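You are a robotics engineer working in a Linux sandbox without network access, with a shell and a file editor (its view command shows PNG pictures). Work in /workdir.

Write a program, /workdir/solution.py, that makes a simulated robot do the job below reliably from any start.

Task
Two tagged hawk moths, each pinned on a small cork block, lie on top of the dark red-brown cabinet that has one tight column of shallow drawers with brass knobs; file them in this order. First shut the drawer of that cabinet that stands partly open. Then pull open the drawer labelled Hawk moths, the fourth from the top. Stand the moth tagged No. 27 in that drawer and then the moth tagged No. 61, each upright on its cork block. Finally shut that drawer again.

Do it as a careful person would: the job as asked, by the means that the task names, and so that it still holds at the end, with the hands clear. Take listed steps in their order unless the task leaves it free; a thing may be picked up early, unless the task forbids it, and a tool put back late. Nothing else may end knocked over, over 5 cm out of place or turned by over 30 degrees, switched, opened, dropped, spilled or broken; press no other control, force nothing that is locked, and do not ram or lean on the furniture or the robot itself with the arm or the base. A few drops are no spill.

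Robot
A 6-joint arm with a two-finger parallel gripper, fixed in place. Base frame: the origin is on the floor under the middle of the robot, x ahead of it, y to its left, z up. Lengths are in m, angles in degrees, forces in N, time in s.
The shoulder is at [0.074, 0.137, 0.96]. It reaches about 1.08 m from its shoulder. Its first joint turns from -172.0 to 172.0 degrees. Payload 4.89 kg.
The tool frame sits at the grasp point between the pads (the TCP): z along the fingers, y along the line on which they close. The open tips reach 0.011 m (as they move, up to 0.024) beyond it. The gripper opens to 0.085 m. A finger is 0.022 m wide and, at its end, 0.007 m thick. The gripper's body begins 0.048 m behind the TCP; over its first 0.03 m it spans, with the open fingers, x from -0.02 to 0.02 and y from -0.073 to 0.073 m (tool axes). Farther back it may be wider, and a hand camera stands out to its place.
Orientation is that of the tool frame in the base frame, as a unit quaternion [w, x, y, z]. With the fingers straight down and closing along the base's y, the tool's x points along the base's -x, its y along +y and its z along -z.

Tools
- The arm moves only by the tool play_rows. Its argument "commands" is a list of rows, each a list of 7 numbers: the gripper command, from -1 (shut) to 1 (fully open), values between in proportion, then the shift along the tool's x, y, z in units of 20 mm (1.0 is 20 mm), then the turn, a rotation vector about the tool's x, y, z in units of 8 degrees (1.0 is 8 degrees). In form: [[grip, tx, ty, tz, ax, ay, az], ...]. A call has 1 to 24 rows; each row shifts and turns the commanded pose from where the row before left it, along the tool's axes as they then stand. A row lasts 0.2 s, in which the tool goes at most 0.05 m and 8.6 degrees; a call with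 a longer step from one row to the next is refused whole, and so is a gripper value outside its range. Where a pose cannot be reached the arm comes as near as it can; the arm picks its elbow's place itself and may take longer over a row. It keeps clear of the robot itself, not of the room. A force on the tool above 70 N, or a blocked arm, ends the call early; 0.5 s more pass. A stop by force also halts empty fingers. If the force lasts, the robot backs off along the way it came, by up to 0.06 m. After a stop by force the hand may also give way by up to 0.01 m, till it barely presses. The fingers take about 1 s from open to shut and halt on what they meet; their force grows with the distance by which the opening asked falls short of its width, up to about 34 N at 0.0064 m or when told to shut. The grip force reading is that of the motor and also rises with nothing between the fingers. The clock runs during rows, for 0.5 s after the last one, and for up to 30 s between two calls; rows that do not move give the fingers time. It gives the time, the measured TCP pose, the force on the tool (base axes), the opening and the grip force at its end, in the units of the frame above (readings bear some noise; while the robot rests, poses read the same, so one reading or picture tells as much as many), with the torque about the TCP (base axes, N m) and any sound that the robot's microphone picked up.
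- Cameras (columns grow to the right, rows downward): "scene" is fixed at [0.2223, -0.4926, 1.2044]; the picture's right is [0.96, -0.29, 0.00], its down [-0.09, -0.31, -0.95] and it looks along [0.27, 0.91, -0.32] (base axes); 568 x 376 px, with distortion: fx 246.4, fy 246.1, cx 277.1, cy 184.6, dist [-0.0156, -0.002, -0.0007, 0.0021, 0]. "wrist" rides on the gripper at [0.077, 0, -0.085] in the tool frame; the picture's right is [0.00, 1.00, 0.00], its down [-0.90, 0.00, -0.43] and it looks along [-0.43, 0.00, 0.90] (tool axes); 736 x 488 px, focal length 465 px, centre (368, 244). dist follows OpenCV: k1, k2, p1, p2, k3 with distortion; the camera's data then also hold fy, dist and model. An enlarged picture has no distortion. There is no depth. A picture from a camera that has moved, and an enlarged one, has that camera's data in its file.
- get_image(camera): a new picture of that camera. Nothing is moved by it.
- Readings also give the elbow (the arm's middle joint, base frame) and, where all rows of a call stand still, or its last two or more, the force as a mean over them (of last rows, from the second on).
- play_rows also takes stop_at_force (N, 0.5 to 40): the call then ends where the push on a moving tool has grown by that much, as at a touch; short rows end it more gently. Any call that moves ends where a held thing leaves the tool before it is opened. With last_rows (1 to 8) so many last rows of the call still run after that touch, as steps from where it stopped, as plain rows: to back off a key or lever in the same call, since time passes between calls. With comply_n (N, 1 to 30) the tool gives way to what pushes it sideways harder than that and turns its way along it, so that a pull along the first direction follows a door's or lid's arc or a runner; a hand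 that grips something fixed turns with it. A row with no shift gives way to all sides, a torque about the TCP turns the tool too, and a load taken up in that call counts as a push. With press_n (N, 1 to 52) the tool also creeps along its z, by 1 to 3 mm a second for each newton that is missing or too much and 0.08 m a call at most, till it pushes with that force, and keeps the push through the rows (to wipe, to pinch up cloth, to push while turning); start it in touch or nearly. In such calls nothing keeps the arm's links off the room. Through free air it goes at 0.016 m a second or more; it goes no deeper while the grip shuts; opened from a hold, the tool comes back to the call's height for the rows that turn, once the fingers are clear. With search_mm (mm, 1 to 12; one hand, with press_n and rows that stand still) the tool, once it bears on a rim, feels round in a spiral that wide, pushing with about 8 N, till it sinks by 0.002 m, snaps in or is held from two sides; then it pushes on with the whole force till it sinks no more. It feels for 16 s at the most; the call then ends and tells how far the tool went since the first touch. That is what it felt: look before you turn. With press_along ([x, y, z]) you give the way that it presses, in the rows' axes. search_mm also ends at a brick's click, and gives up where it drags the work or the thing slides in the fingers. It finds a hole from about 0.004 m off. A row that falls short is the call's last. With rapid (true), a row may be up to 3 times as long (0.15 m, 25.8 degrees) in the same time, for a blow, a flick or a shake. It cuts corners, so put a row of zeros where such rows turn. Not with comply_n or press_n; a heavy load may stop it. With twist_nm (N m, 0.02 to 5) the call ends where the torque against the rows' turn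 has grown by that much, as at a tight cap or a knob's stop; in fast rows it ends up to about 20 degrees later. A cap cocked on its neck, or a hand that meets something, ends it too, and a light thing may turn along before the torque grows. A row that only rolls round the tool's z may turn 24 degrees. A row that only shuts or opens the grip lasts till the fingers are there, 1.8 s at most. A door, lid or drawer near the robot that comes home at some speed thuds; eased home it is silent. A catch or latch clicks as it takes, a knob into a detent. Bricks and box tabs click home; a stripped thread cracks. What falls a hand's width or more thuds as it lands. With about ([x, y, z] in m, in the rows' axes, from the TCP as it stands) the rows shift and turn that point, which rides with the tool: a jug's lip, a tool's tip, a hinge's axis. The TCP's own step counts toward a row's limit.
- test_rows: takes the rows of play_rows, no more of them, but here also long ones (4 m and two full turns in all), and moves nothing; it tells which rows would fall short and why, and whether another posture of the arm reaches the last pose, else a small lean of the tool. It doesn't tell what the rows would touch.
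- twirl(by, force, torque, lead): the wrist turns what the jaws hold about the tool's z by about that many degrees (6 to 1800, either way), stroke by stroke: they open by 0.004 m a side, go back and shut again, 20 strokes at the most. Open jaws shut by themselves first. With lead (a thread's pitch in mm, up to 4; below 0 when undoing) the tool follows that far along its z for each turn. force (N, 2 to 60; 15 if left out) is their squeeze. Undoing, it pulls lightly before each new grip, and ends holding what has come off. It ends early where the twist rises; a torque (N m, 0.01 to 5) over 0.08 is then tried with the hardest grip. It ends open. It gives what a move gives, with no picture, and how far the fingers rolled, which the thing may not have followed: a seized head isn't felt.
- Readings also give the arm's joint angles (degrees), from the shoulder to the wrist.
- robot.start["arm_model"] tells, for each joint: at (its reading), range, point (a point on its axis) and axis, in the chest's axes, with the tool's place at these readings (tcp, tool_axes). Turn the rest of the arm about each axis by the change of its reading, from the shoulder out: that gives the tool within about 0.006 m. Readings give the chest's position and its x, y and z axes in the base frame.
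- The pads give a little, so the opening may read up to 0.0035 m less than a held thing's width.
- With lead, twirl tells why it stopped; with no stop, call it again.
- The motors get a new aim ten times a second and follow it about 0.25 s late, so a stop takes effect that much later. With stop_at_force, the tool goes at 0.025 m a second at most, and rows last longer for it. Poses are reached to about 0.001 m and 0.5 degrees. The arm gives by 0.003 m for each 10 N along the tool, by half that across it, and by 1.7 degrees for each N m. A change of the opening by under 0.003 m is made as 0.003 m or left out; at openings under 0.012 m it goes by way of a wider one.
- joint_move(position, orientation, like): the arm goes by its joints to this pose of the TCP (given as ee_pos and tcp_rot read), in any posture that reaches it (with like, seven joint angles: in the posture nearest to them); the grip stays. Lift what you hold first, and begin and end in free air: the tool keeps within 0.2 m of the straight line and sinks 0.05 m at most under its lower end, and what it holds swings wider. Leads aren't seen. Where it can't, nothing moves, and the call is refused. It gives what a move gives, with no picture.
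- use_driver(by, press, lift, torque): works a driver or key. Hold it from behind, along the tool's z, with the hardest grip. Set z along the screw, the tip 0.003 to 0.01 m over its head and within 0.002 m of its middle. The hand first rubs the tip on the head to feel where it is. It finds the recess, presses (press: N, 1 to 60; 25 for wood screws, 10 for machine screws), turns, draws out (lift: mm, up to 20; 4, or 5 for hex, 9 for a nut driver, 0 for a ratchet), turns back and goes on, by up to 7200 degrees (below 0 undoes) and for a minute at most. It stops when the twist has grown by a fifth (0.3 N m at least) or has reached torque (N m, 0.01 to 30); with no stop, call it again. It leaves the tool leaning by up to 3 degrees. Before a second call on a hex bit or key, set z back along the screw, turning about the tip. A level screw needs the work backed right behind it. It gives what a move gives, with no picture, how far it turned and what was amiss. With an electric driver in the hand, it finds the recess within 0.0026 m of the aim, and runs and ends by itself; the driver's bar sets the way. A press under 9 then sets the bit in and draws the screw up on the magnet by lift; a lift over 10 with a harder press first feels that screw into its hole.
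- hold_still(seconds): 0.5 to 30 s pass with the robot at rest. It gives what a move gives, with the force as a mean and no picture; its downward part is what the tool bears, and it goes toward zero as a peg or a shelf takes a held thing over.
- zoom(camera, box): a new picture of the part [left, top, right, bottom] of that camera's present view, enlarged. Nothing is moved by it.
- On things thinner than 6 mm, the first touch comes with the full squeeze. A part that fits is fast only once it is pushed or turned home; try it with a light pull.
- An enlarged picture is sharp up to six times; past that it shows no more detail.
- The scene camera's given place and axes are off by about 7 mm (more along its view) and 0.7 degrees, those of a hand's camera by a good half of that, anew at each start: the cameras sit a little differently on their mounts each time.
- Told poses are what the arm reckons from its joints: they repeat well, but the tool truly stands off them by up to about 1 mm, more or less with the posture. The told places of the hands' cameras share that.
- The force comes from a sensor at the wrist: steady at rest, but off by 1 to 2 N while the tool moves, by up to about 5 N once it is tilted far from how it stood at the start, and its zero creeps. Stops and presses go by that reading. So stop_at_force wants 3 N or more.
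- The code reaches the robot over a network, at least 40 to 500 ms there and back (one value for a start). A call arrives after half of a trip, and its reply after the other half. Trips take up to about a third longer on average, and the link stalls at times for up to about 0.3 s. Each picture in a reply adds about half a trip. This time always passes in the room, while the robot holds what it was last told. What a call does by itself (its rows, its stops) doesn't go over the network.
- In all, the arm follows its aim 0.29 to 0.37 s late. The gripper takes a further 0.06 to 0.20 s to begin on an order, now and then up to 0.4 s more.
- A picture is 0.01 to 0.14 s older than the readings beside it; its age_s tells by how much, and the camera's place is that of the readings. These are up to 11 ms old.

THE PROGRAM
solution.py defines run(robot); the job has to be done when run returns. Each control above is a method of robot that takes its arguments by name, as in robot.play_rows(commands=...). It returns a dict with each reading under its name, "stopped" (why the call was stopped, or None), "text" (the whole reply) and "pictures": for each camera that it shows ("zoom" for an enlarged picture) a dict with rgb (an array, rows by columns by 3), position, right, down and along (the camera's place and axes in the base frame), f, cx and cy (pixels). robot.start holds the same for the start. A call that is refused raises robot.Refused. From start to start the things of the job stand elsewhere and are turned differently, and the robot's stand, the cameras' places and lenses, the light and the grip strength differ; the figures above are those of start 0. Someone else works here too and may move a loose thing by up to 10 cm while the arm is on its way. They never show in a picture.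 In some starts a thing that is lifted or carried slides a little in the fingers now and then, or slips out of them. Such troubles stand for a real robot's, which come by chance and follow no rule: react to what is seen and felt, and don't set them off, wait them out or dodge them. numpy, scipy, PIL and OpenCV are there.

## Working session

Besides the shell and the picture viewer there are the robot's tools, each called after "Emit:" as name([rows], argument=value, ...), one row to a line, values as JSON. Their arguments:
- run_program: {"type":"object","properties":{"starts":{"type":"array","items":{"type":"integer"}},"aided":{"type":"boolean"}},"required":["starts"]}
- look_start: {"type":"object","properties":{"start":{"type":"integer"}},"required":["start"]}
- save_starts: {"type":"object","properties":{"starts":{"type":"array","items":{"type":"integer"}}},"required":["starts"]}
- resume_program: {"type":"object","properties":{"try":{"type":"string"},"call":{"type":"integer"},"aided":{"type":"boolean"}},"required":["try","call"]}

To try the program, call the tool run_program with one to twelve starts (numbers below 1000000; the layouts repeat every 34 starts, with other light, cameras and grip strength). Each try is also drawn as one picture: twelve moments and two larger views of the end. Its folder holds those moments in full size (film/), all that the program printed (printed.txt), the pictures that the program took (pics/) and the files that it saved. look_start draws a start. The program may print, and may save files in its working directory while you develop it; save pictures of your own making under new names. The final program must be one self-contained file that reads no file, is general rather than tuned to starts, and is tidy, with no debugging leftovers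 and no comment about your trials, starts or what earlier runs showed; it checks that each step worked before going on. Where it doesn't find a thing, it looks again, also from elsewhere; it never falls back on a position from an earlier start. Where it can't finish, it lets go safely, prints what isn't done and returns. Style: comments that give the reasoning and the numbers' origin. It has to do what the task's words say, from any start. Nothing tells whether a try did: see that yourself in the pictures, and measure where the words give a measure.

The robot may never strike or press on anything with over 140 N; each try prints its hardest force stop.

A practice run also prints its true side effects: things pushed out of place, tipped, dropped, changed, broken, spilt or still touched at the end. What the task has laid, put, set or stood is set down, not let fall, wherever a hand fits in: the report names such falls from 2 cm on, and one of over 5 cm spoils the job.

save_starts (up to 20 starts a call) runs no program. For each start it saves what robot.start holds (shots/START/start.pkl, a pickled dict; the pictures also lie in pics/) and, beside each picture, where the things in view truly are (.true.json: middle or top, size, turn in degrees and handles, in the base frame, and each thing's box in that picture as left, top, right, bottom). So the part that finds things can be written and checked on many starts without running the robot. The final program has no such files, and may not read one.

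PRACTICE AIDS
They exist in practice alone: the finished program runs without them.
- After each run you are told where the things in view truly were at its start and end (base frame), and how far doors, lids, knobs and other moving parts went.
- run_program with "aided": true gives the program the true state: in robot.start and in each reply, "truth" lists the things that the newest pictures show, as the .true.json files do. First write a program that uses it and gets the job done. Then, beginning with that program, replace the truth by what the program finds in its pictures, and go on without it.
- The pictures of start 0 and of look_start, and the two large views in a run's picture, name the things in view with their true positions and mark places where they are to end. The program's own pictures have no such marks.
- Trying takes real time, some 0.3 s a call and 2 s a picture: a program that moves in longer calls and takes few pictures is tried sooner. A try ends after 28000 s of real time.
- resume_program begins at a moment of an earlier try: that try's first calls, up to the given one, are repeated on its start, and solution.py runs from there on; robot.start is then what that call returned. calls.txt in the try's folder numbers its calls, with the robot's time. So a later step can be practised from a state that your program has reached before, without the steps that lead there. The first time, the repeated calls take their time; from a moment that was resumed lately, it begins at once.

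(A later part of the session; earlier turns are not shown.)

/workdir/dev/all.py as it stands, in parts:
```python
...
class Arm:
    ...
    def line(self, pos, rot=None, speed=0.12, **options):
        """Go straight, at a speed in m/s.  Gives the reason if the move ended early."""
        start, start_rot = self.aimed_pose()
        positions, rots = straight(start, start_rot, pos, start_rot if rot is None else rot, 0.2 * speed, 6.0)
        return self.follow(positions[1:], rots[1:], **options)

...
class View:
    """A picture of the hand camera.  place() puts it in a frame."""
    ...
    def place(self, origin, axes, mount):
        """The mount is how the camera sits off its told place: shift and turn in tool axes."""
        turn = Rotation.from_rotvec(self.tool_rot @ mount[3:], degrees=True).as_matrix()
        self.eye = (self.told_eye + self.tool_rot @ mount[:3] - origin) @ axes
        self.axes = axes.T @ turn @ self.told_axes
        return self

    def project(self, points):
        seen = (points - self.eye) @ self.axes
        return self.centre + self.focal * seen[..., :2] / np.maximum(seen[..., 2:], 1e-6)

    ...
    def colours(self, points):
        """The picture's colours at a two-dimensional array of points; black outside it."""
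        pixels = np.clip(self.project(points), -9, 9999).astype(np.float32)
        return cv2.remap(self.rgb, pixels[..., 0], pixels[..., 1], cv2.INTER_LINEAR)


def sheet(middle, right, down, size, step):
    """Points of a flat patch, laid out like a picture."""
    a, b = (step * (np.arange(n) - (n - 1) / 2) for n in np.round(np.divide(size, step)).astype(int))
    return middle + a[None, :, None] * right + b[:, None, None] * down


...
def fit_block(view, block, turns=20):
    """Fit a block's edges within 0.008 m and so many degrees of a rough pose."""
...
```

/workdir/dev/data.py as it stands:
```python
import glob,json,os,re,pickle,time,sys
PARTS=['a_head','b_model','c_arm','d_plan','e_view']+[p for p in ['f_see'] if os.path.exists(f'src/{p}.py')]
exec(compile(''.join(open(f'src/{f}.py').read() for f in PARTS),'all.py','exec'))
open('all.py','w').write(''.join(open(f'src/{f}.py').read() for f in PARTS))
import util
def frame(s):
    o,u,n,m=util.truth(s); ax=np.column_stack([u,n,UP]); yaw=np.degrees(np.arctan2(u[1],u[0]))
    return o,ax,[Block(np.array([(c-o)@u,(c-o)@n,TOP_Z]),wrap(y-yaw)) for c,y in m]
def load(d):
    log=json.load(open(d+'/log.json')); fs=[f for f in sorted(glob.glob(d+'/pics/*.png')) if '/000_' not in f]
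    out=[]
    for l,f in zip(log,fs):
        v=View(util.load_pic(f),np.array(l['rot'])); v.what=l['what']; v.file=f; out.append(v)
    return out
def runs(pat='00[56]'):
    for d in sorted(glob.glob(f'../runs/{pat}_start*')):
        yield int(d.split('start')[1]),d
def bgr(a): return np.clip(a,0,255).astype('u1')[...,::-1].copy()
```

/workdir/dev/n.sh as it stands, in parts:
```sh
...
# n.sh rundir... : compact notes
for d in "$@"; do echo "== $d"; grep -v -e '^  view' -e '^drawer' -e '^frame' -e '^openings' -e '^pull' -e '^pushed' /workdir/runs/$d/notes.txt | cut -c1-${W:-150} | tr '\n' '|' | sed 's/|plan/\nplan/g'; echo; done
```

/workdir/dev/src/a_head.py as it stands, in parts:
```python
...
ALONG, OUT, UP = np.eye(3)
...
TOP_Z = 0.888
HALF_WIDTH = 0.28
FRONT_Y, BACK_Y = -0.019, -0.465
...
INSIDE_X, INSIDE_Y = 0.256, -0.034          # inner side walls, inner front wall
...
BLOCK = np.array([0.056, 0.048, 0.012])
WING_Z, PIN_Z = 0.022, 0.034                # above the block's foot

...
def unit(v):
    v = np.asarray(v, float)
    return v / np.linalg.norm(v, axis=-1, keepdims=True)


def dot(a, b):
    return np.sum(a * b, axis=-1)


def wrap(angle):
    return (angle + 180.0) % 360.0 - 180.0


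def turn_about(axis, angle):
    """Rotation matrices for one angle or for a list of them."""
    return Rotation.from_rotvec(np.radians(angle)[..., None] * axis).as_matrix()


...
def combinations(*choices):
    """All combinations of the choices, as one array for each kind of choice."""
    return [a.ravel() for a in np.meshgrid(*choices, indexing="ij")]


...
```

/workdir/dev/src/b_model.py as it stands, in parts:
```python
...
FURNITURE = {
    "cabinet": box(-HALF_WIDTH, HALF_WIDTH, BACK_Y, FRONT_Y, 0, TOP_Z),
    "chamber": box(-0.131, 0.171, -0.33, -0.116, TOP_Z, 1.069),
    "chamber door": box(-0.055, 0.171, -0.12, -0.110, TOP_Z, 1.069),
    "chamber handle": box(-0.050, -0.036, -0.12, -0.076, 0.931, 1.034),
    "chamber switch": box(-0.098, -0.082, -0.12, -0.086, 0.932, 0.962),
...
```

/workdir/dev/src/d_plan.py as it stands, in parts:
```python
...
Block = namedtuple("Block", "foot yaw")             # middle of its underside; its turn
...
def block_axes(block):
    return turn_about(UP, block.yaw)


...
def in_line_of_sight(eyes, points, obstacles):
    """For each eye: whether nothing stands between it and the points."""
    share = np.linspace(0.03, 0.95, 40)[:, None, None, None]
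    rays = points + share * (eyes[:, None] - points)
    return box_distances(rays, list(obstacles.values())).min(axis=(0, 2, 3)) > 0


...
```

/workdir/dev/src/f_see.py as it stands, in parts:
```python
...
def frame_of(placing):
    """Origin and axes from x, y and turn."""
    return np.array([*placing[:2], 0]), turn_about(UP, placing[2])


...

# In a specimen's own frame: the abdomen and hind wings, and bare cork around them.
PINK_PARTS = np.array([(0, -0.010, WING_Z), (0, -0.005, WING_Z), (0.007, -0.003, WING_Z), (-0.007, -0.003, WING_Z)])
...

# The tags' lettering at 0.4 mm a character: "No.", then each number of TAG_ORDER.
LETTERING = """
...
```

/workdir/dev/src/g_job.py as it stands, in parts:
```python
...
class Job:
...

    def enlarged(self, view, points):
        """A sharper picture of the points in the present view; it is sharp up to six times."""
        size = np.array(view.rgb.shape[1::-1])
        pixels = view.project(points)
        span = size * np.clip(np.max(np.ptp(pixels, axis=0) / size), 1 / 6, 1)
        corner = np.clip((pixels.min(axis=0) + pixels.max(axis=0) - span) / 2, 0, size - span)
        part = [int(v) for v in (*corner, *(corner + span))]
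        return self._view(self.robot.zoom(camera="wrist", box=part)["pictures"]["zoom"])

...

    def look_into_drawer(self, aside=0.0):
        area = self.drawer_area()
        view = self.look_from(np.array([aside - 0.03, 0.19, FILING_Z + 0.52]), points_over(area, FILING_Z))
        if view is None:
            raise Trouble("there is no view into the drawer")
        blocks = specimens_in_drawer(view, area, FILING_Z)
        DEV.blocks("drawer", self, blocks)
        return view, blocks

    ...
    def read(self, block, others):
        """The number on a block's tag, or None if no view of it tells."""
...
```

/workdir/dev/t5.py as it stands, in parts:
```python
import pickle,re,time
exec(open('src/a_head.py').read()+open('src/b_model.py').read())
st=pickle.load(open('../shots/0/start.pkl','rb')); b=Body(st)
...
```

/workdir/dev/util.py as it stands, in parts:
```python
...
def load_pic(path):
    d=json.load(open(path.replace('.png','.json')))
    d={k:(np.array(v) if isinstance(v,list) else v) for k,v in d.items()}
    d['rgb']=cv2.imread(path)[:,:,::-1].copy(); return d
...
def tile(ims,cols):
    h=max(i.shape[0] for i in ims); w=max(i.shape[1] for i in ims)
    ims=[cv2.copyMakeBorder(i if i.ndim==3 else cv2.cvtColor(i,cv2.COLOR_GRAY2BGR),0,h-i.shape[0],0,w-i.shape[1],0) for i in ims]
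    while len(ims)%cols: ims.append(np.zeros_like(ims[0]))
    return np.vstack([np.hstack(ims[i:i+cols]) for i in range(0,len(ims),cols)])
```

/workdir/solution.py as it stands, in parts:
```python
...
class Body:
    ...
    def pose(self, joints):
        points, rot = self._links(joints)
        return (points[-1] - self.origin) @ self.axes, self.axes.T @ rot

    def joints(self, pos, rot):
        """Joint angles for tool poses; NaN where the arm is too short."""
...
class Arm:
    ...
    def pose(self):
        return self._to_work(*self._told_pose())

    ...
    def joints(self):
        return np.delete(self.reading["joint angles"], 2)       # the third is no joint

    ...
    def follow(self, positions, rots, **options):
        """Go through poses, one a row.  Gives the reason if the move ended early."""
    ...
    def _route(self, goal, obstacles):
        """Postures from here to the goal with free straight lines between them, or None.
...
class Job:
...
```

```bash
cd /workdir/dev; cat > /tmp/s.py <<'E'
def run(robot):
    job=Job(robot); arm=job.arm
    goal=np.array([arm.joints()[0],-14.0,98,96,90,0])
    way=arm._route(goal,{})
    print([w.round(0) for w in way])
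    start,end=way[0],way[-1]
    pos,rot=arm.body.pose(np.linspace(start,end,19)[1:])
    for k in range(0,18,6):
        r=arm.follow(pos[k:k+6],rot[k:k+6]); print(r,arm.joints(),np.linspace(start,end,19)[k+6].round(1))
    print(arm.reading['text'])
E
cat /tmp/s.py >> ../solution.py
```

```text
(no output)
```

Emit:
run_program(starts=[4])

```text
start 4: the program ran to its end; ended at 5 s after 3 calls; force stops 0; side effects: none; picture: runs/009_start4/film.png
truly, at the start (base frame, m): browns drawer middle [0.68, -0.685, 0.691], slid to 0.12 (shut 0.0, open 0.346); hawk moths drawer middle [0.68, -0.805, 0.625], slid to 0.0 (shut 0.0, open 0.346); pinned hawk moth middle [0.473, -0.827, 0.9], turned -60.0 degrees; pinned hawk moth middle [0.603, -0.671, 0.9], turned 125.0 degrees; specimen slide middle [0.0, -0.704, 0.877], turned 180.0 degrees; specimen slide middle [0.0, -0.749, 0.877], turned -176.0 degrees
truly, at the end (base frame, m): browns drawer middle [0.68, -0.685, 0.691], slid to 0.12 (shut 0.0, open 0.346); hawk moths drawer middle [0.68, -0.805, 0.625], slid to 0.0 (shut 0.0, open 0.346); pinned hawk moth middle [0.473, -0.827, 0.9], turned -60.0 degrees; pinned hawk moth middle [0.603, -0.671, 0.9], turned 125.0 degrees; screen microscope lamp middle [0.12, -0.753, 0.93], turned to -0.0 degrees (shut 0.0, open 50.0); specimen slide middle [0.0, -0.704, 0.877], turned 180.0 degrees; specimen slide middle [0.0, -0.749, 0.877], turned -176.0 degrees
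truly, parts that move: browns drawer slides from 0 (shut) to 346 (open) mm: 120 at the start, 120 to 120 on the way, 120 at the end; hawk moths drawer slides from 0 (shut) to 346 (open) mm: 0 at the start, 0 to 0 on the way, 0 at the end; screen microscope lamp turns from 0 (shut) to 50 (open) degrees: -0 at the start, -0 to -0 on the way, -0 at the end
[array([-108.,   -9.,   94.,   85.,   90., -108.]), array([-108.,  -14.,   98.,   96.,   90.,    0.])]
None [-107.6  -10.4   95.3   89.    90.2  -71.9] [-107.7  -10.4   95.3   88.9   90.   -71.8]
None [-107.7  -11.8   96.2   91.5   89.9  -43.8] [-107.7  -12.2   96.6   92.4   90.   -35.9]
None [-107.7  -11.8   96.2   91.5   89.9  -43.8] [-107.7  -14.    98.    96.    90.     0. ]
t: 5.3
ee_pos: [0.0566, -0.4527, 1.1863]
tcp_rot: [0.016, 0.528, 0.847, -0.06]
ft_force: [0.5, 0.1, -0.4]
torque: [-0.04, 0.09, -0.02]
finger_gap: 0.0853
grip_force: 0.0
joint angles: [-107.7, -11.8, 0.0, 96.2, 91.5, 89.9, -43.8]
elbow: [0.0929, 0.0798, 1.3762]
out of reach, approached as far as the arm can: row 1 (row 1: the arm would meet the robot's body; short by 0.002 m and 6.0 degrees)
joints allow a turn about the tool's z of: [0.0, -130.0]
chest position: [-0.0001, -0.0001, 0.96]
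chest axes: [[1.0, 0.0, 0.0], [0.0, 1.0, 0.0], [0.0, 0.0, 1.0]]
```

```bash
cd /workdir/dev; python3 - <<'E'
import pickle,numpy as np
for s in range(34):
    st=pickle.load(open(f'../shots/{s}/start.pkl','rb'))
    print(s,np.round(st['pictures']['scene']['position'],2),end=' ; ')
E
```

```text
0 [ 0.22 -0.49  1.2 ] ; 1 [0.4  0.64 1.36] ; 2 [ 0.05 -0.65  1.36] ; 3 [0.4  0.49 1.2 ] ; 4 [0.22 0.49 1.2 ] ; 5 [0.05 0.64 1.2 ] ; 6 [0.4  0.49 1.21] ; 7 [ 0.06 -0.64  1.2 ] ; 8 [ 0.06 -0.5   1.36] ; 9 [0.05 0.49 1.36] ; 10 [ 0.06 -0.5   1.2 ] ; 11 [0.22 0.49 1.36] ; 12 [0.4  0.49 1.2 ] ; 13 [ 0.06 -0.5   1.36] ; 14 [ 0.06 -0.5   1.36] ; 15 [0.22 0.49 1.21] ; 16 [0.4  0.49 1.21] ; 17 [0.4  0.49 1.2 ] ; 18 [0.4  0.64 1.36] ; 19 [ 0.06 -0.5   1.36] ; 20 [ 0.23 -0.5   1.36] ; 21 [0.4  0.49 1.2 ] ; 22 [0.4  0.49 1.36] ; 23 [0.06 0.5  1.2 ] ; 24 [0.22 0.64 1.21] ; 25 [-0.03 -0.23  1.49] ; 26 [0.4  0.64 1.36] ; 27 [0.06 0.5  1.36] ; 28 [0.22 0.49 1.21] ; 29 [ 0.05 -0.49  1.36] ; 30 [ 0.06 -0.65  1.2 ] ; 31 [0.06 0.5  1.36] ; 32 [0.4  0.64 1.36] ; 33 [ 0.06 -0.5   1.36] ; 
```

View /workdir/runs/009_start4/film.png

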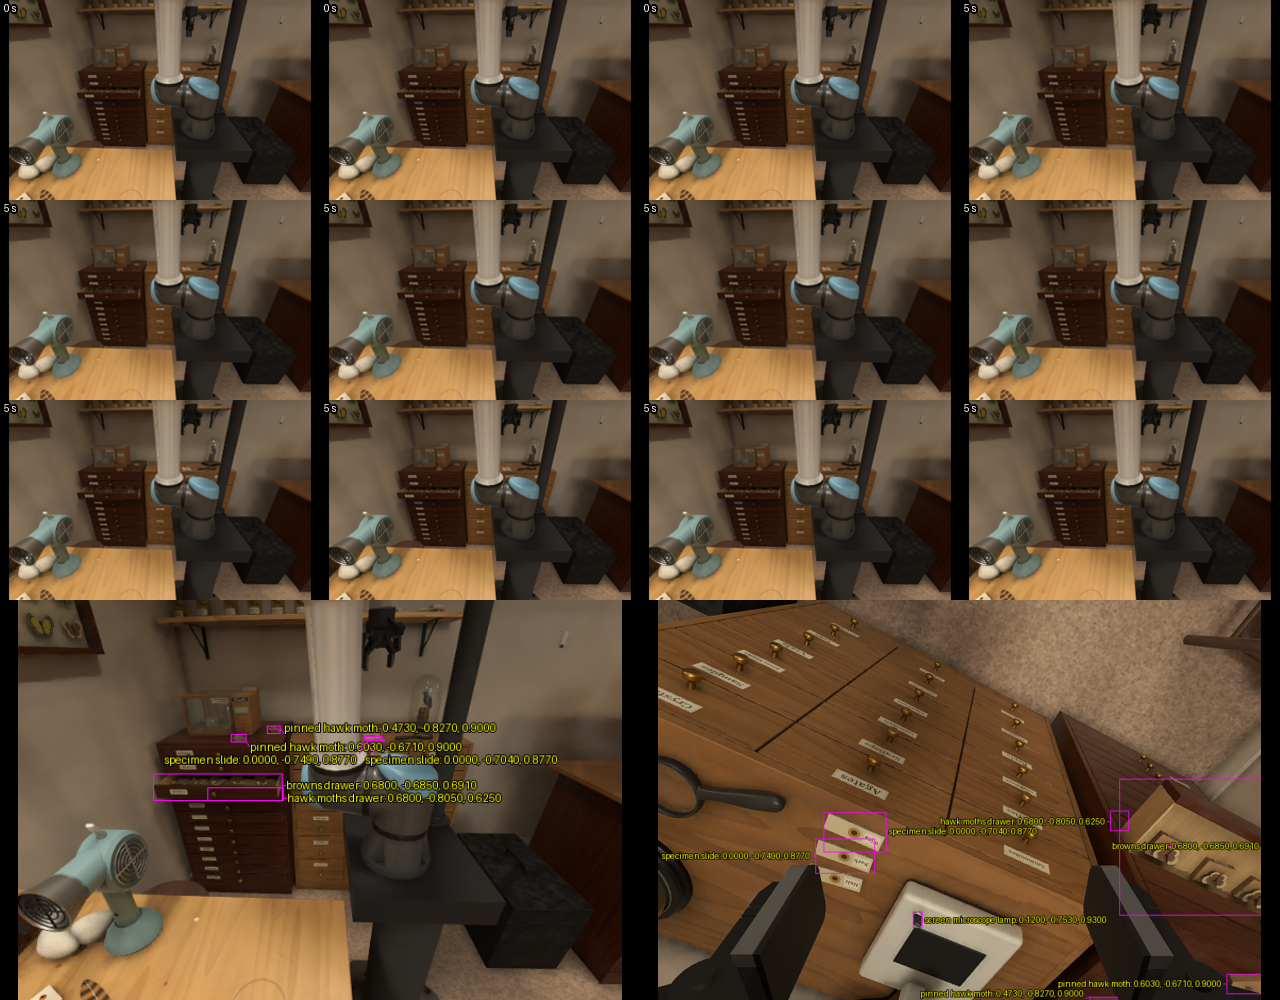

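```bash
cd /workdir/dev; cat >> data.py <<'E'
def load2(d):
    "views of a job run, placed as the job had them at the end"
    log=[json.loads(l) for l in open(d+'/views.jsonl')]; fs=[f for f in sorted(glob.glob(d+'/pics/*.png')) if '/000_' not in f]
    out=[]
    for l,f in zip(log,fs):
        v=View(util.load_pic(f),np.array(l['rot'])); v.what=l['what']; v.file=f; v.log=l
        v.place(np.array(l['origin']),np.array(l['axes']),np.array(l['mount'])); out.append(v)
    return out
E
cat > t20.py <<'E'
from data import *
ims=[]
for s,d in list(runs('00[78]')):
    if s==4: continue
    o,ax,bl=frame(s)
    for v in load2(d):
        if v.what in('enlarged','pick_up'):
            b=min(bl,key=lambda b:np.linalg.norm(v.project(b.foot)-v.centre))
            b=fit_block(v,b,4)[0]
            el=np.degrees(np.arcsin(unit(v.eye-b.foot)[2]))
            if el<62: continue
            A=block_axes(b)
            im=bgr(v.colours(sheet(b.foot+0.023*UP,A[:,0],-A[:,1],(0.07,0.06),0.00015)))
            for k in range(-3,4):
                x=int(233+k*66.67); cv2.line(im,(x,0),(x,400),(0,255,0) if k==0 else (90,140,90),1)
                y=int(200+k*66.67); cv2.line(im,(0,y),(466,y),(0,255,0) if k==0 else (90,140,90),1)
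            e=(v.eye-b.foot)@A
            cv2.putText(im,'%d %s el %.0f az %.0f'%(s,v.what,el,np.degrees(np.arctan2(e[1],e[0]))),(3,14),0,0.5,(0,255,255)); ims.append(im)
print(len(ims)); cv2.imwrite('t.png',util.tile(ims[:12],4))
E
OMP_NUM_THREADS=1 python3 t20.py
```

```text
8
```

View /workdir/dev/t.png

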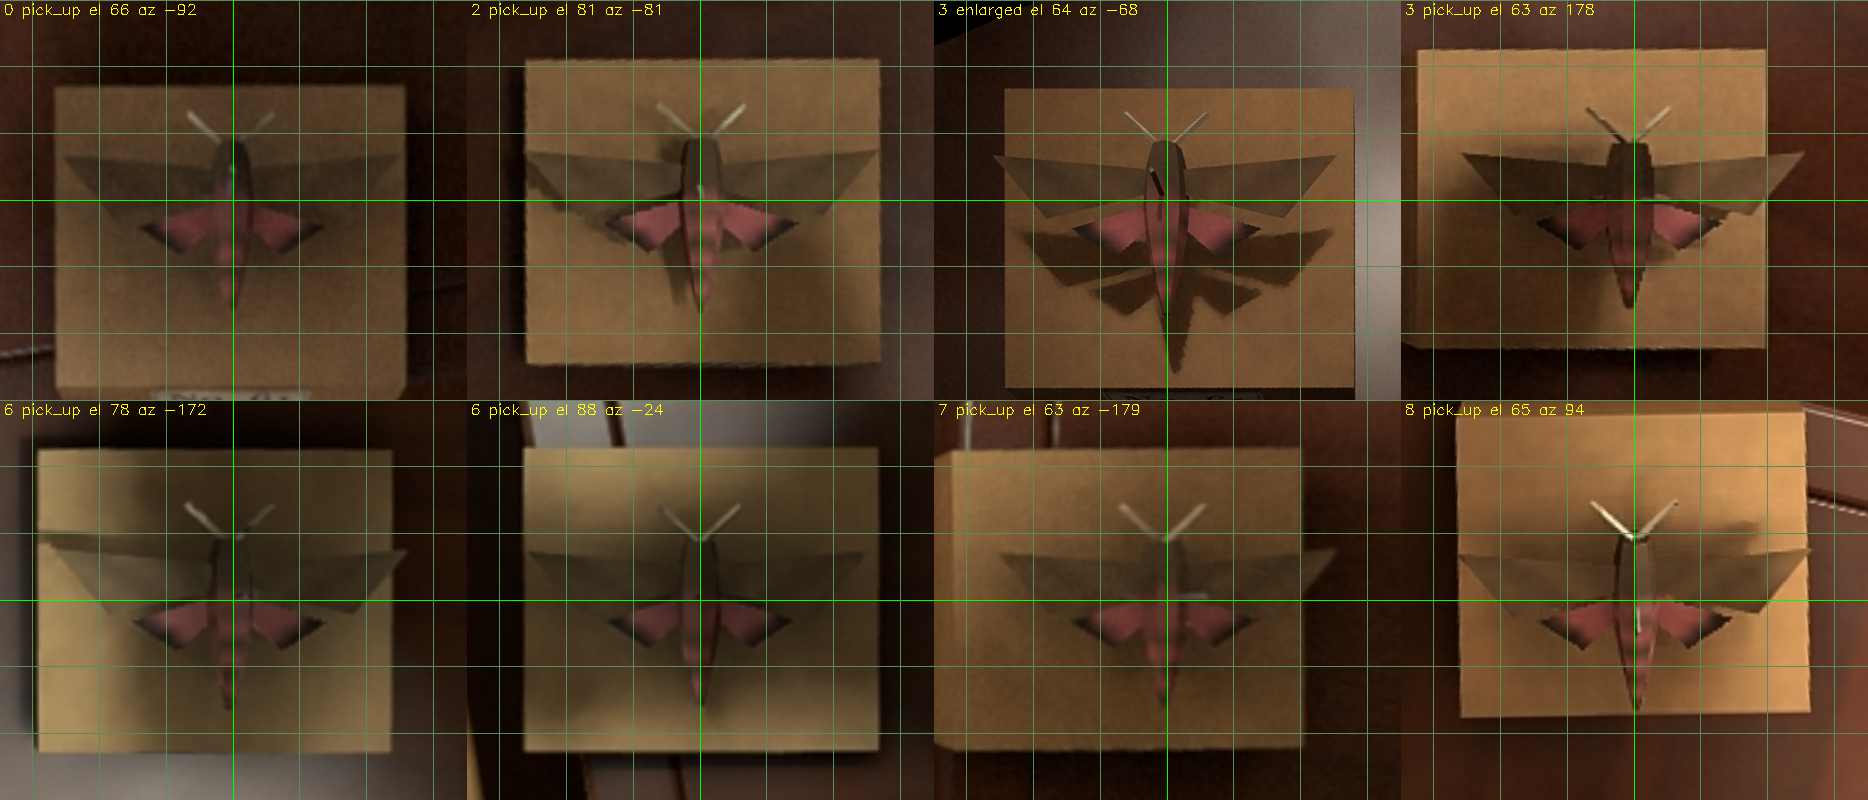

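```bash
cd /workdir/dev; cp -r src src_v1; python3 - <<'E'
p='src/f_see.py'; s=open(p).read()
a=s.index("# In a specimen's own frame: the abdomen"); b=s.index("# The tags' lettering")
new='''# The right half of a moth from above, in mm of its own frame, traced in enlarged pictures.
PINK_PARTS = [(0, 1), (3, 0), (12, -3.5), (8, -7), (3, -4), (2.7, -8), (0.7, -17), (0, -17)]
WHOLE_MOTH = [(0, 9), (3, 5), (26, 7), (18, -2.5), (8, -1), (14, -4), (8, -8), (3, -4), (0.7, -17), (0, -17)]


def pinkness(colours):
    """About 0 for cork and pine and 0.15 for a moth's pink, in light or shade."""
    red, green, blue = np.moveaxis(colours, -1, 0)
    return np.minimum((red + blue - 2 * green) / (red + green + blue + 12), 0.17)


def blueness(colours):
    """Whatever its kind, a moth is bluer than cork and pine."""
    red, _, blue = np.moveaxis(colours, -1, 0)
    return 0.25 * np.log((blue + 6) / (red + 6))


def shape_matches(view, area, z, step, yaws, tint, outline):
    """Specimens standing at that height in an area (x0, x1, y0, y1), with their scores.

    The score is the correlation of a tint of the picture with the outline, in a disc
    that just holds the outline."""
    outline = np.vstack([outline, np.multiply(outline, [-1, 1])[::-1]]) / 1000
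    reach = int(np.linalg.norm(outline, axis=1).max() / step) + 1
    middle = np.array([np.mean(area[:2]), np.mean(area[2:]), z])
    feet = sheet(middle, ALONG, OUT, np.diff(area)[::2] + 2 * reach * step, step)
    image = tint(cv2.GaussianBlur(view.colours(feet + WING_Z * UP), (0, 0), 0.0006 / step))
    inside = np.s_[reach:-reach, reach:-reach]
    disc = np.hypot(*np.ogrid[-reach:reach + 1, -reach:reach + 1]) <= reach
    disc = (disc / disc.sum()).astype(np.float32)
    # The small constant keeps mere grain on a plain surface from scoring.
    spread = np.sqrt(np.abs(cv2.filter2D(image ** 2, -1, disc) - cv2.filter2D(image, -1, disc) ** 2) + 0.012 ** 2)
    scores = []
    for axes in turn_about(UP, yaws):
        corners = np.round(4 * (outline @ axes[:2, :2].T / step + reach) + 1.5).astype(np.int32)
        fine = cv2.fillPoly(np.zeros(4 * np.array(disc.shape), np.float32), [corners], 1)
        shape = cv2.GaussianBlur(cv2.resize(fine, disc.shape, interpolation=cv2.INTER_AREA), (0, 0), 0.0007 / step)
        shape -= np.sum(disc * shape)
        scores.append((cv2.filter2D(image, -1, disc * shape / np.sqrt(np.sum(disc * shape ** 2))) / spread)[inside])
    score, yaw = np.max(scores, axis=0), yaws[np.argmax(scores, axis=0)]
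    peaks = score == cv2.dilate(score, np.ones(2 * [int(0.07 / step) | 1]))    # two blocks cannot be nearer
    return [(Block(foot, wrap(turn)), match) for foot, turn, match in zip(feet[inside][peaks], yaw[peaks], score[peaks])]


def edge_contrast(view, feet, yaws):
    """For each trial pose of a block: how strongly the picture changes across its edges.

    These are the four edges of its top and the lower edges of the sides in view."""
    outward = turn_about(UP, (yaws[:, None] + [0, 90, 180, 270]).ravel())[:, :, 0].reshape(-1, 4, 3)
    middles = feet[:, None] + outward * BLOCK[[0, 1, 0, 1], None] / 2
    along = np.cross(UP, outward) * BLOCK[[1, 0, 1, 0], None]
    lower = middles[:, :, None] + np.linspace(-0.44, 0.44, 12)[:, None] * along[:, :, None]
    edges = np.stack([lower + BLOCK[2] * UP, lower], axis=1)
    across = 0.0008 * outward[:, None, :, None]
    inner, outer = (np.log(view.colours((edges + way).reshape(len(feet), -1, 3)) + 6) for way in (-across, across))
    # Thirds of an edge count apart, as the ground may change along it; the root keeps
    # one strong edge from outweighing the others.
    change = np.sqrt(np.linalg.norm((inner - outer).reshape(-1, 2, 4, 3, 4, 3).mean(axis=4), axis=-1)).mean(axis=3)
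    shows = np.clip(dot(unit(view.eye - middles), outward) / 0.1, 0, 1)
    return (change[:, 0] + shows * np.maximum(change[:, 1] - 0.25, 0)).mean(axis=1)


def fit_edges(view, block):
    """Refine a pose on the block's edges, within 0.002 m and 5 degrees."""
    dx, dy, spin = combinations(np.arange(-4, 5), np.arange(-4, 5), np.arange(-5, 6))
    feet, yaws = block.foot + 0.0005 * np.column_stack([dx, dy, 0 * dx]), block.yaw + spin
    best = np.argmax(edge_contrast(view, feet, yaws))
    return Block(feet[best], wrap(yaws[best]))


'''
open(p,'w').write(s[:a]+new+s[b:])
p='src/a_head.py'; s=open(p).read(); s=s.replace("WING_Z, PIN_Z = 0.022, 0.034","WING_Z, PIN_Z = 0.023, 0.034"); open(p,'w').write(s)
E
cat > t21.py <<'E'
from data import *
import collections
cal=pickle.load(open('cal.pkl','rb'))
Y=np.arange(0,360,10.0)
T=[];F=[]
def test(s,v,bl):
    t=time.time()
    ms=shape_matches(v,(-HALF_WIDTH,HALF_WIDTH,BACK_Y,FRONT_Y),TOP_Z,0.001,Y,pinkness,PINK_PARTS)
    for b in bl:
        px=v.project(b.foot+WING_Z*UP); el=np.degrees(np.arcsin(unit(v.eye-b.foot)[2]))
        vis=20<px[0]<716 and 20<px[1]<468 and (px[1]<300 or abs(px[0]-368)<150) and in_line_of_sight(v.eye[None],(b.foot+WING_Z*UP)[None],{0:FURNITURE['chamber']})[0]
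        m=[(k,sc) for k,sc in ms if np.linalg.norm(k.foot-b.foot)<0.012]
        if vis:
            if m:
                k,sc=m[0]; k2=fit_edges(v,k)
                T.append((sc,el,np.linalg.norm(v.eye-b.foot),np.linalg.norm(k.foot-b.foot)*1000,wrap(k.yaw-b.yaw),np.linalg.norm(k2.foot-b.foot)*1000,wrap(k2.yaw-b.yaw),v.file[8:]))
            else: T.append((0,el,np.linalg.norm(v.eye-b.foot),0,0,0,0,v.file[8:]))
    F.extend((sc,k.foot[:2].round(2).tolist(),np.degrees(np.arcsin(unit(v.eye-k.foot)[2])),v.file[8:]) for k,sc in ms if all(np.linalg.norm(k.foot-b.foot)>0.012 for b in bl))
    return time.time()-t
for s,d in runs('00[78]'):
    if s==4: continue
    o,ax,bl=frame(s)
    for v in load2(d):
        if v.what=='pick_up': test(s,v,bl); break
        if v.what in('find_moths','read'): t=test(s,v,bl)
for s,d in runs():
    o,ax,bl=frame(s%34); c=cal[s] if s in cal else None
    for v in load(d):
        if c is not None and any(w in v.what for w in('top','moth','tag','left','front')) and 'zoom' not in v.file:
            v.place(*frame_of(c[0]),c[1]); t=test(s,v,bl)
print(t,len(T))
for r in sorted(T)[:22]: print('T %.2f el %.0f d %.2f | %.1f %.0f | %.1f %.0f %s'%r)
a=np.array([r[:7] for r in T if r[0]>0.6 and r[1]>42]); print(len(a),np.abs(a).max(0).round(2),np.median(np.abs(a),0).round(2))
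for r in sorted(F)[::-1][:8]: print('F %.2f %s el %.0f %s'%r)
E
python3 -c "
import pickle,json; c=pickle.load(open('cal.pkl','rb')); print(type(c), list(c)[:20], c[list(c)[0]]); print([l['what'] for l in json.load(open('../runs/006_start42/log.json'))])"
```

```text
<class 'dict'> [0, 5, 36, 42, 43, 47, 48, 56, 58, 62, 63, 64, 65, 66] (array([ 0.9090565 ,  0.05330997, 45.02610163]), array([-4.23804551e-04,  1.81076618e-03,  3.99217339e-03, -1.19866175e-01,
       -4.29248753e-01,  7.79323572e-02]))
['lookout', 'lookout', 'lookout', 'lookout', 'labels', 'labels', 'labels', 'top', 'top', 'tagfull0', 'tag0', 'tagfull1', 'tag1']
```

```bash
cd /workdir/dev; OMP_NUM_THREADS=1 python3 t21.py
```

```text
2.5723071098327637 121
T 0.00 el 21 d 0.31 | 0.0 0 | 0.0 0 008_start5/pics/090_wrist.png
T 0.00 el 46 d 0.21 | 0.0 0 | 0.0 0 005_start5/pics/040_wrist.png
T 0.64 el 48 d 0.18 | 0.7 4 | 0.7 0 008_start3/pics/105_wrist.png
T 0.69 el 26 d 0.44 | 1.6 -4 | 1.1 1 006_start36/pics/042_wrist.png
T 0.72 el 26 d 0.34 | 7.5 179 | 9.6 177 005_start5/pics/040_wrist.png
T 0.74 el 15 d 0.36 | 1.6 6 | 0.5 1 008_start2/pics/097_wrist.png
T 0.75 el 31 d 0.28 | 3.9 9 | 2.2 4 005_start0/pics/038_wrist.png
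T 0.75 el 33 d 0.35 | 1.6 -2 | 0.5 0 008_start8/pics/079_wrist.png
T 0.76 el 36 d 0.19 | 4.9 9 | 2.1 4 008_start5/pics/090_wrist.png
T 0.78 el 47 d 0.21 | 8.9 -176 | 8.6 -180 008_start6/pics/084_wrist.png
T 0.79 el 47 d 0.27 | 2.9 -1 | 2.1 -1 008_start5/pics/081_wrist.png
T 0.79 el 47 d 0.26 | 10.1 173 | 10.1 178 006_start43/pics/042_wrist.png
T 0.79 el 47 d 0.26 | 8.9 -176 | 9.2 -180 006_start63/pics/044_wrist.png
T 0.79 el 47 d 0.26 | 7.9 177 | 8.4 -180 006_start48/pics/033_wrist.png
T 0.79 el 46 d 0.21 | 8.9 179 | 8.7 -180 006_start47/pics/033_wrist.png
T 0.79 el 46 d 0.20 | 8.5 177 | 9.6 -180 005_start0/pics/038_wrist.png
T 0.79 el 46 d 0.27 | 8.6 179 | 9.3 179 005_start5/pics/032_wrist.png
T 0.80 el 55 d 0.20 | 1.3 -3 | 1.2 0 007_start0/pics/078_wrist.png
T 0.80 el 47 d 0.25 | 8.9 -180 | 9.5 -180 006_start62/pics/034_wrist.png
T 0.80 el 48 d 0.26 | 7.1 -179 | 5.2 -180 006_start65/pics/036_wrist.png
T 0.80 el 47 d 0.26 | 1.6 -5 | 0.7 0 008_start8/pics/079_wrist.png
T 0.80 el 30 d 0.19 | 8.9 -180 | 7.8 -179 008_start2/pics/097_wrist.png
108 [  0.93  85.3    0.6   10.51 180.    10.61 180.  ] [ 0.88 57.94  0.36  1.58  3.    1.08  0.  ]
F 0.81 [-0.2, -0.12] el 48 005_start5/pics/040_wrist.png
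F 0.75 [0.08, -0.11] el 43 006_start66/pics/024_wrist.png
F 0.74 [-0.01, -0.1] el 62 007_start0/pics/061_wrist.png
F 0.74 [-0.27, -0.19] el 13 008_start2/pics/097_wrist.png
F 0.71 [-0.0, -0.11] el 52 005_start5/pics/023_wrist.png
F 0.71 [-0.0, -0.07] el 63 006_start62/pics/025_wrist.png
F 0.70 [-0.0, -0.11] el 51 006_start64/pics/023_wrist.png
F 0.70 [-0.01, -0.11] el 51 006_start58/pics/025_wrist.png
```

```bash
cd /workdir/dev; python3 - <<'E'
p='src/f_see.py'; s=open(p).read()
a=s.index("def pinkness"); b=s.index("def blueness")
s=s[:a]+'''def pinkness(colours):
    """About 0 for cork and pine and 0.15 for a moth's pink, in light or shade.

    It is taken against the brightest nearby, which mutes the dark red wood beside a block."""
    red, green, blue = np.moveaxis(colours, -1, 0)
    return (red + blue - 2 * green) / (cv2.blur(cv2.dilate(red + green + blue, np.ones((9, 9))), (7, 7)) + 12)


'''+s[b:]
s=s.replace("    return (change[:, 0] + shows * np.maximum(change[:, 1] - 0.25, 0)).mean(axis=1)\n","    return change[:, 0] + shows * np.maximum(change[:, 1] - 0.25, 0)\n")
s=s.replace('''    best = np.argmax(edge_contrast(view, feet, yaws))
    return Block(feet[best], wrap(yaws[best]))''','''    sides = edge_contrast(view, feet, yaws)
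    best = np.argmax(sides.sum(axis=1))
    return Block(feet[best], wrap(yaws[best])), sides[best].min()''')
open(p,'w').write(s)
p='t21.py'; s=open(p).read()
s=s.replace("k2=fit_edges(v,k)","k2,fe=fit_edges(v,k)").replace("wrap(k2.yaw-b.yaw),v.file[8:]","wrap(k2.yaw-b.yaw),fe,v.what+' '+v.file[8:-10]").replace("0,0,0,0,v.file","0,0,0,0,0,v.file").replace("%.1f %.0f %s'%r","%.1f %.0f e %.2f %s'%r")
s=s.replace("F.extend((sc,","F.extend((sc,fit_edges(v,k)[1] if sc>0.55 else 0,").replace("'F %.2f %s","'F %.2f e %.2f %s").replace("[:22]","[:12]")
s+='''
print('lowest edges'); 
for r in sorted([r for r in T if r[1]>42],key=lambda r:r[7])[:5]: print('T %.2f el %.0f d %.2f | %.1f %.0f | %.1f %.0f e %.2f %s'%r)
for r in sorted(F,key=lambda r:-r[1])[:5]: print('F %.2f e %.2f %s el %.0f %s'%r)
'''
open(p,'w').write(s)
E
OMP_NUM_THREADS=1 python3 t21.py
```

```text
2.660534143447876 121
T 0.00 el 21 d 0.31 | 0.0 0 | 0.0 0 e 0.00 008_start5/pics/090_wrist.png
T 0.00 el 26 d 0.34 | 0.0 0 | 0.0 0 e 0.00 005_start5/pics/040_wrist.png
T 0.65 el 48 d 0.18 | 1.6 4 | 0.7 0 e 1.08 pick_up 008_start3/pics/105
T 0.69 el 26 d 0.44 | 1.6 -4 | 1.1 1 e 0.58 tagfull0 006_start36/pics/042
T 0.72 el 15 d 0.36 | 1.6 16 | 2.1 11 e 0.38 pick_up 008_start2/pics/097
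T 0.79 el 33 d 0.35 | 0.7 -2 | 0.5 0 e 0.94 read 008_start8/pics/079
T 0.81 el 31 d 0.28 | 1.1 -1 | 0.3 -1 e 0.69 tagfull0 005_start0/pics/038
T 0.81 el 47 d 0.21 | 0.7 4 | 0.5 0 e 1.25 read 008_start6/pics/084
T 0.81 el 46 d 0.25 | 3.5 -6 | 2.2 -1 e 1.22 tagfull1 006_start56/pics/041
T 0.82 el 30 d 0.19 | 1.6 0 | 0.5 1 e 0.87 pick_up 008_start2/pics/097
T 0.83 el 47 d 0.54 | 0.7 1 | 1.1 0 e 0.21 find_moths 008_start3/pics/074
T 0.83 el 38 d 0.27 | 0.7 -1 | 0.7 0 e 0.80 tagfull1 006_start47/pics/038
109 [ 0.91 85.3   0.6   4.67  6.    4.57  1.  ] [ 0.88 57.92  0.36  1.58  3.    1.    0.  ]
F 0.83 e 0.23 [-0.05, -0.14] el 31 006_start66/pics/032_wrist.png
F 0.77 e 0.21 [-0.02, -0.06] el 25 005_start5/pics/040_wrist.png
F 0.77 e 0.00 [-0.08, -0.1] el 80 008_start8/pics/067_wrist.png
F 0.77 e 0.15 [-0.06, -0.09] el 56 006_start48/pics/025_wrist.png
F 0.76 e 0.29 [-0.06, -0.11] el 54 006_start65/pics/028_wrist.png
F 0.75 e 0.26 [-0.06, -0.09] el 56 006_start42/pics/033_wrist.png
F 0.75 e 0.24 [-0.07, -0.1] el 69 007_start0/pics/061_wrist.png
F 0.75 e 0.22 [-0.07, -0.1] el 64 008_start3/pics/080_wrist.png
lowest edges
T 0.83 el 47 d 0.54 | 0.7 1 | 1.1 0 e 0.21 find_moths 008_start3/pics/074
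T 0.89 el 85 d 0.45 | 1.2 -3 | 0.7 0 e 0.40 find_moths 007_start0/pics/061
T 0.89 el 85 d 0.47 | 0.3 -3 | 0.3 0 e 0.51 top 005_start0/pics/031
T 0.88 el 70 d 0.52 | 0.7 0 | 0.5 0 e 0.51 top 006_start62/pics/025
T 0.89 el 56 d 0.19 | 0.3 -3 | 0.8 0 e 0.58 pick_up 007_start0/pics/085
F 0.64 e 0.58 [-0.08, -0.11] el 70 006_start42/pics/040_wrist.png
F 0.57 e 0.43 [-0.26, -0.08] el 49 007_start0/pics/085_wrist.png
F 0.62 e 0.39 [-0.04, -0.03] el 54 006_start65/pics/028_wrist.png
F 0.71 e 0.39 [-0.06, -0.11] el 56 006_start63/pics/034_wrist.png
F 0.69 e 0.38 [-0.03, -0.03] el 81 006_start63/pics/050_wrist.png
```

```bash
cd /workdir/dev; python3 - <<'E'
p='t21.py'; s=open(p).read()
s=s.replace("if all(np.linalg.norm(k.foot-b.foot)>0.012 for b in bl))","if all(np.linalg.norm(k.foot-b.foot)>0.012 for b in bl) and sc>0.4 and in_line_of_sight(v.eye[None],(k.foot+WING_Z*UP)[None],{n:b for n,b in FURNITURE.items() if n!='loose things'})[0])")
s=s[:s.index("print(t,len(T))")]+'''
for r in sorted(F)[::-1][:8]: print('F %.2f e %.2f %s el %.0f %s'%r)
for r in sorted([r for r in T if r[1]>42],key=lambda r:-r[5])[:4]: print('T %.2f el %.0f d %.2f | %.1f %.0f | %.1f %.0f e %.2f %s'%r)
'''
open(p,'w').write(s)
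E
cat > t22.py <<'E'
from data import *
Y=np.arange(0,360,10.0); Z=0.614
TR=np.array([(x,-0.225) for x in(-0.219,-0.108,0,0.115,0.221)]+[(x,-0.130) for x in(-0.196,-0.078,0.022,0.132,0.223)])
ims=[]
for s,d in runs(sys.argv[1]):
    if s==4: continue
    vs=[v for v in load2(d) if v.what=='look_into_drawer']
    for v in (vs[-1],):
        op=v.log['openings'][3]; area=(-INSIDE_X+0.018,INSIDE_X-0.018,0.005,INSIDE_Y+op-0.02)
        P=shape_matches(v,area,Z,0.001,Y,pinkness,PINK_PARTS); B=shape_matches(v,area,Z,0.001,Y,blueness,WHOLE_MOTH)
        im=bgr(v.colours(sheet(np.array([0,0.16,Z+BLOCK[2]]),ALONG,OUT,(0.54,0.34),0.0009)))
        for L,col in((P,(255,0,255)),(B,(255,100,0))):
            for k,sc in L:
                if sc<0.35: continue
                k=fit_edges(v,k)[0]
                c=(k.foot+np.array([[1,1,0],[1,-1,0],[-1,-1,0],[-1,1,0]])*BLOCK/2@block_axes(k).T)[:,:2]
                px=((c-[0,0.16])/0.0009+np.array(im.shape[1::-1])/2)
                cv2.polylines(im,[px.astype('i4')],False,col,1); cv2.putText(im,'%.0f'%(sc*100),tuple((px.mean(0)+[-10,-36 if L is P else 44]).astype(int)),0,0.5,col,2)
        ims.append(im)
cv2.imwrite('t.png',util.tile(ims,3))
E
(OMP_NUM_THREADS=1 python3 t21.py &  OMP_NUM_THREADS=1 python3 t22.py '00[78]'; wait)
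```

```text
F 0.70 e 0.00 [0.09, -0.1] el 43 006_start66/pics/024_wrist.png
F 0.69 e 0.38 [-0.03, -0.03] el 81 006_start63/pics/050_wrist.png
F 0.68 e 0.22 [0.03, -0.45] el 45 008_start3/pics/080_wrist.png
F 0.66 e 0.00 [0.02, -0.03] el 72 006_start63/pics/050_wrist.png
F 0.66 e 0.00 [-0.16, -0.09] el 80 008_start3/pics/097_wrist.png
F 0.65 e 0.00 [-0.27, -0.09] el 79 006_start62/pics/034_wrist.png
F 0.65 e 0.00 [-0.14, -0.05] el 87 008_start3/pics/097_wrist.png
F 0.64 e 0.00 [-0.2, -0.35] el 47 006_start47/pics/028_wrist.png
T 0.84 el 48 d 0.26 | 4.7 1 | 4.6 0 e 1.20 tagfull0 006_start65/pics/036
T 0.90 el 80 d 0.35 | 3.5 1 | 3.6 0 e 1.15 top 006_start65/pics/032
T 0.86 el 46 d 0.21 | 3.5 0 | 3.0 0 e 1.11 tagfull1 005_start5/pics/040
T 0.88 el 65 d 0.38 | 3.5 0 | 3.0 0 e 0.95 top 006_start66/pics/028
```

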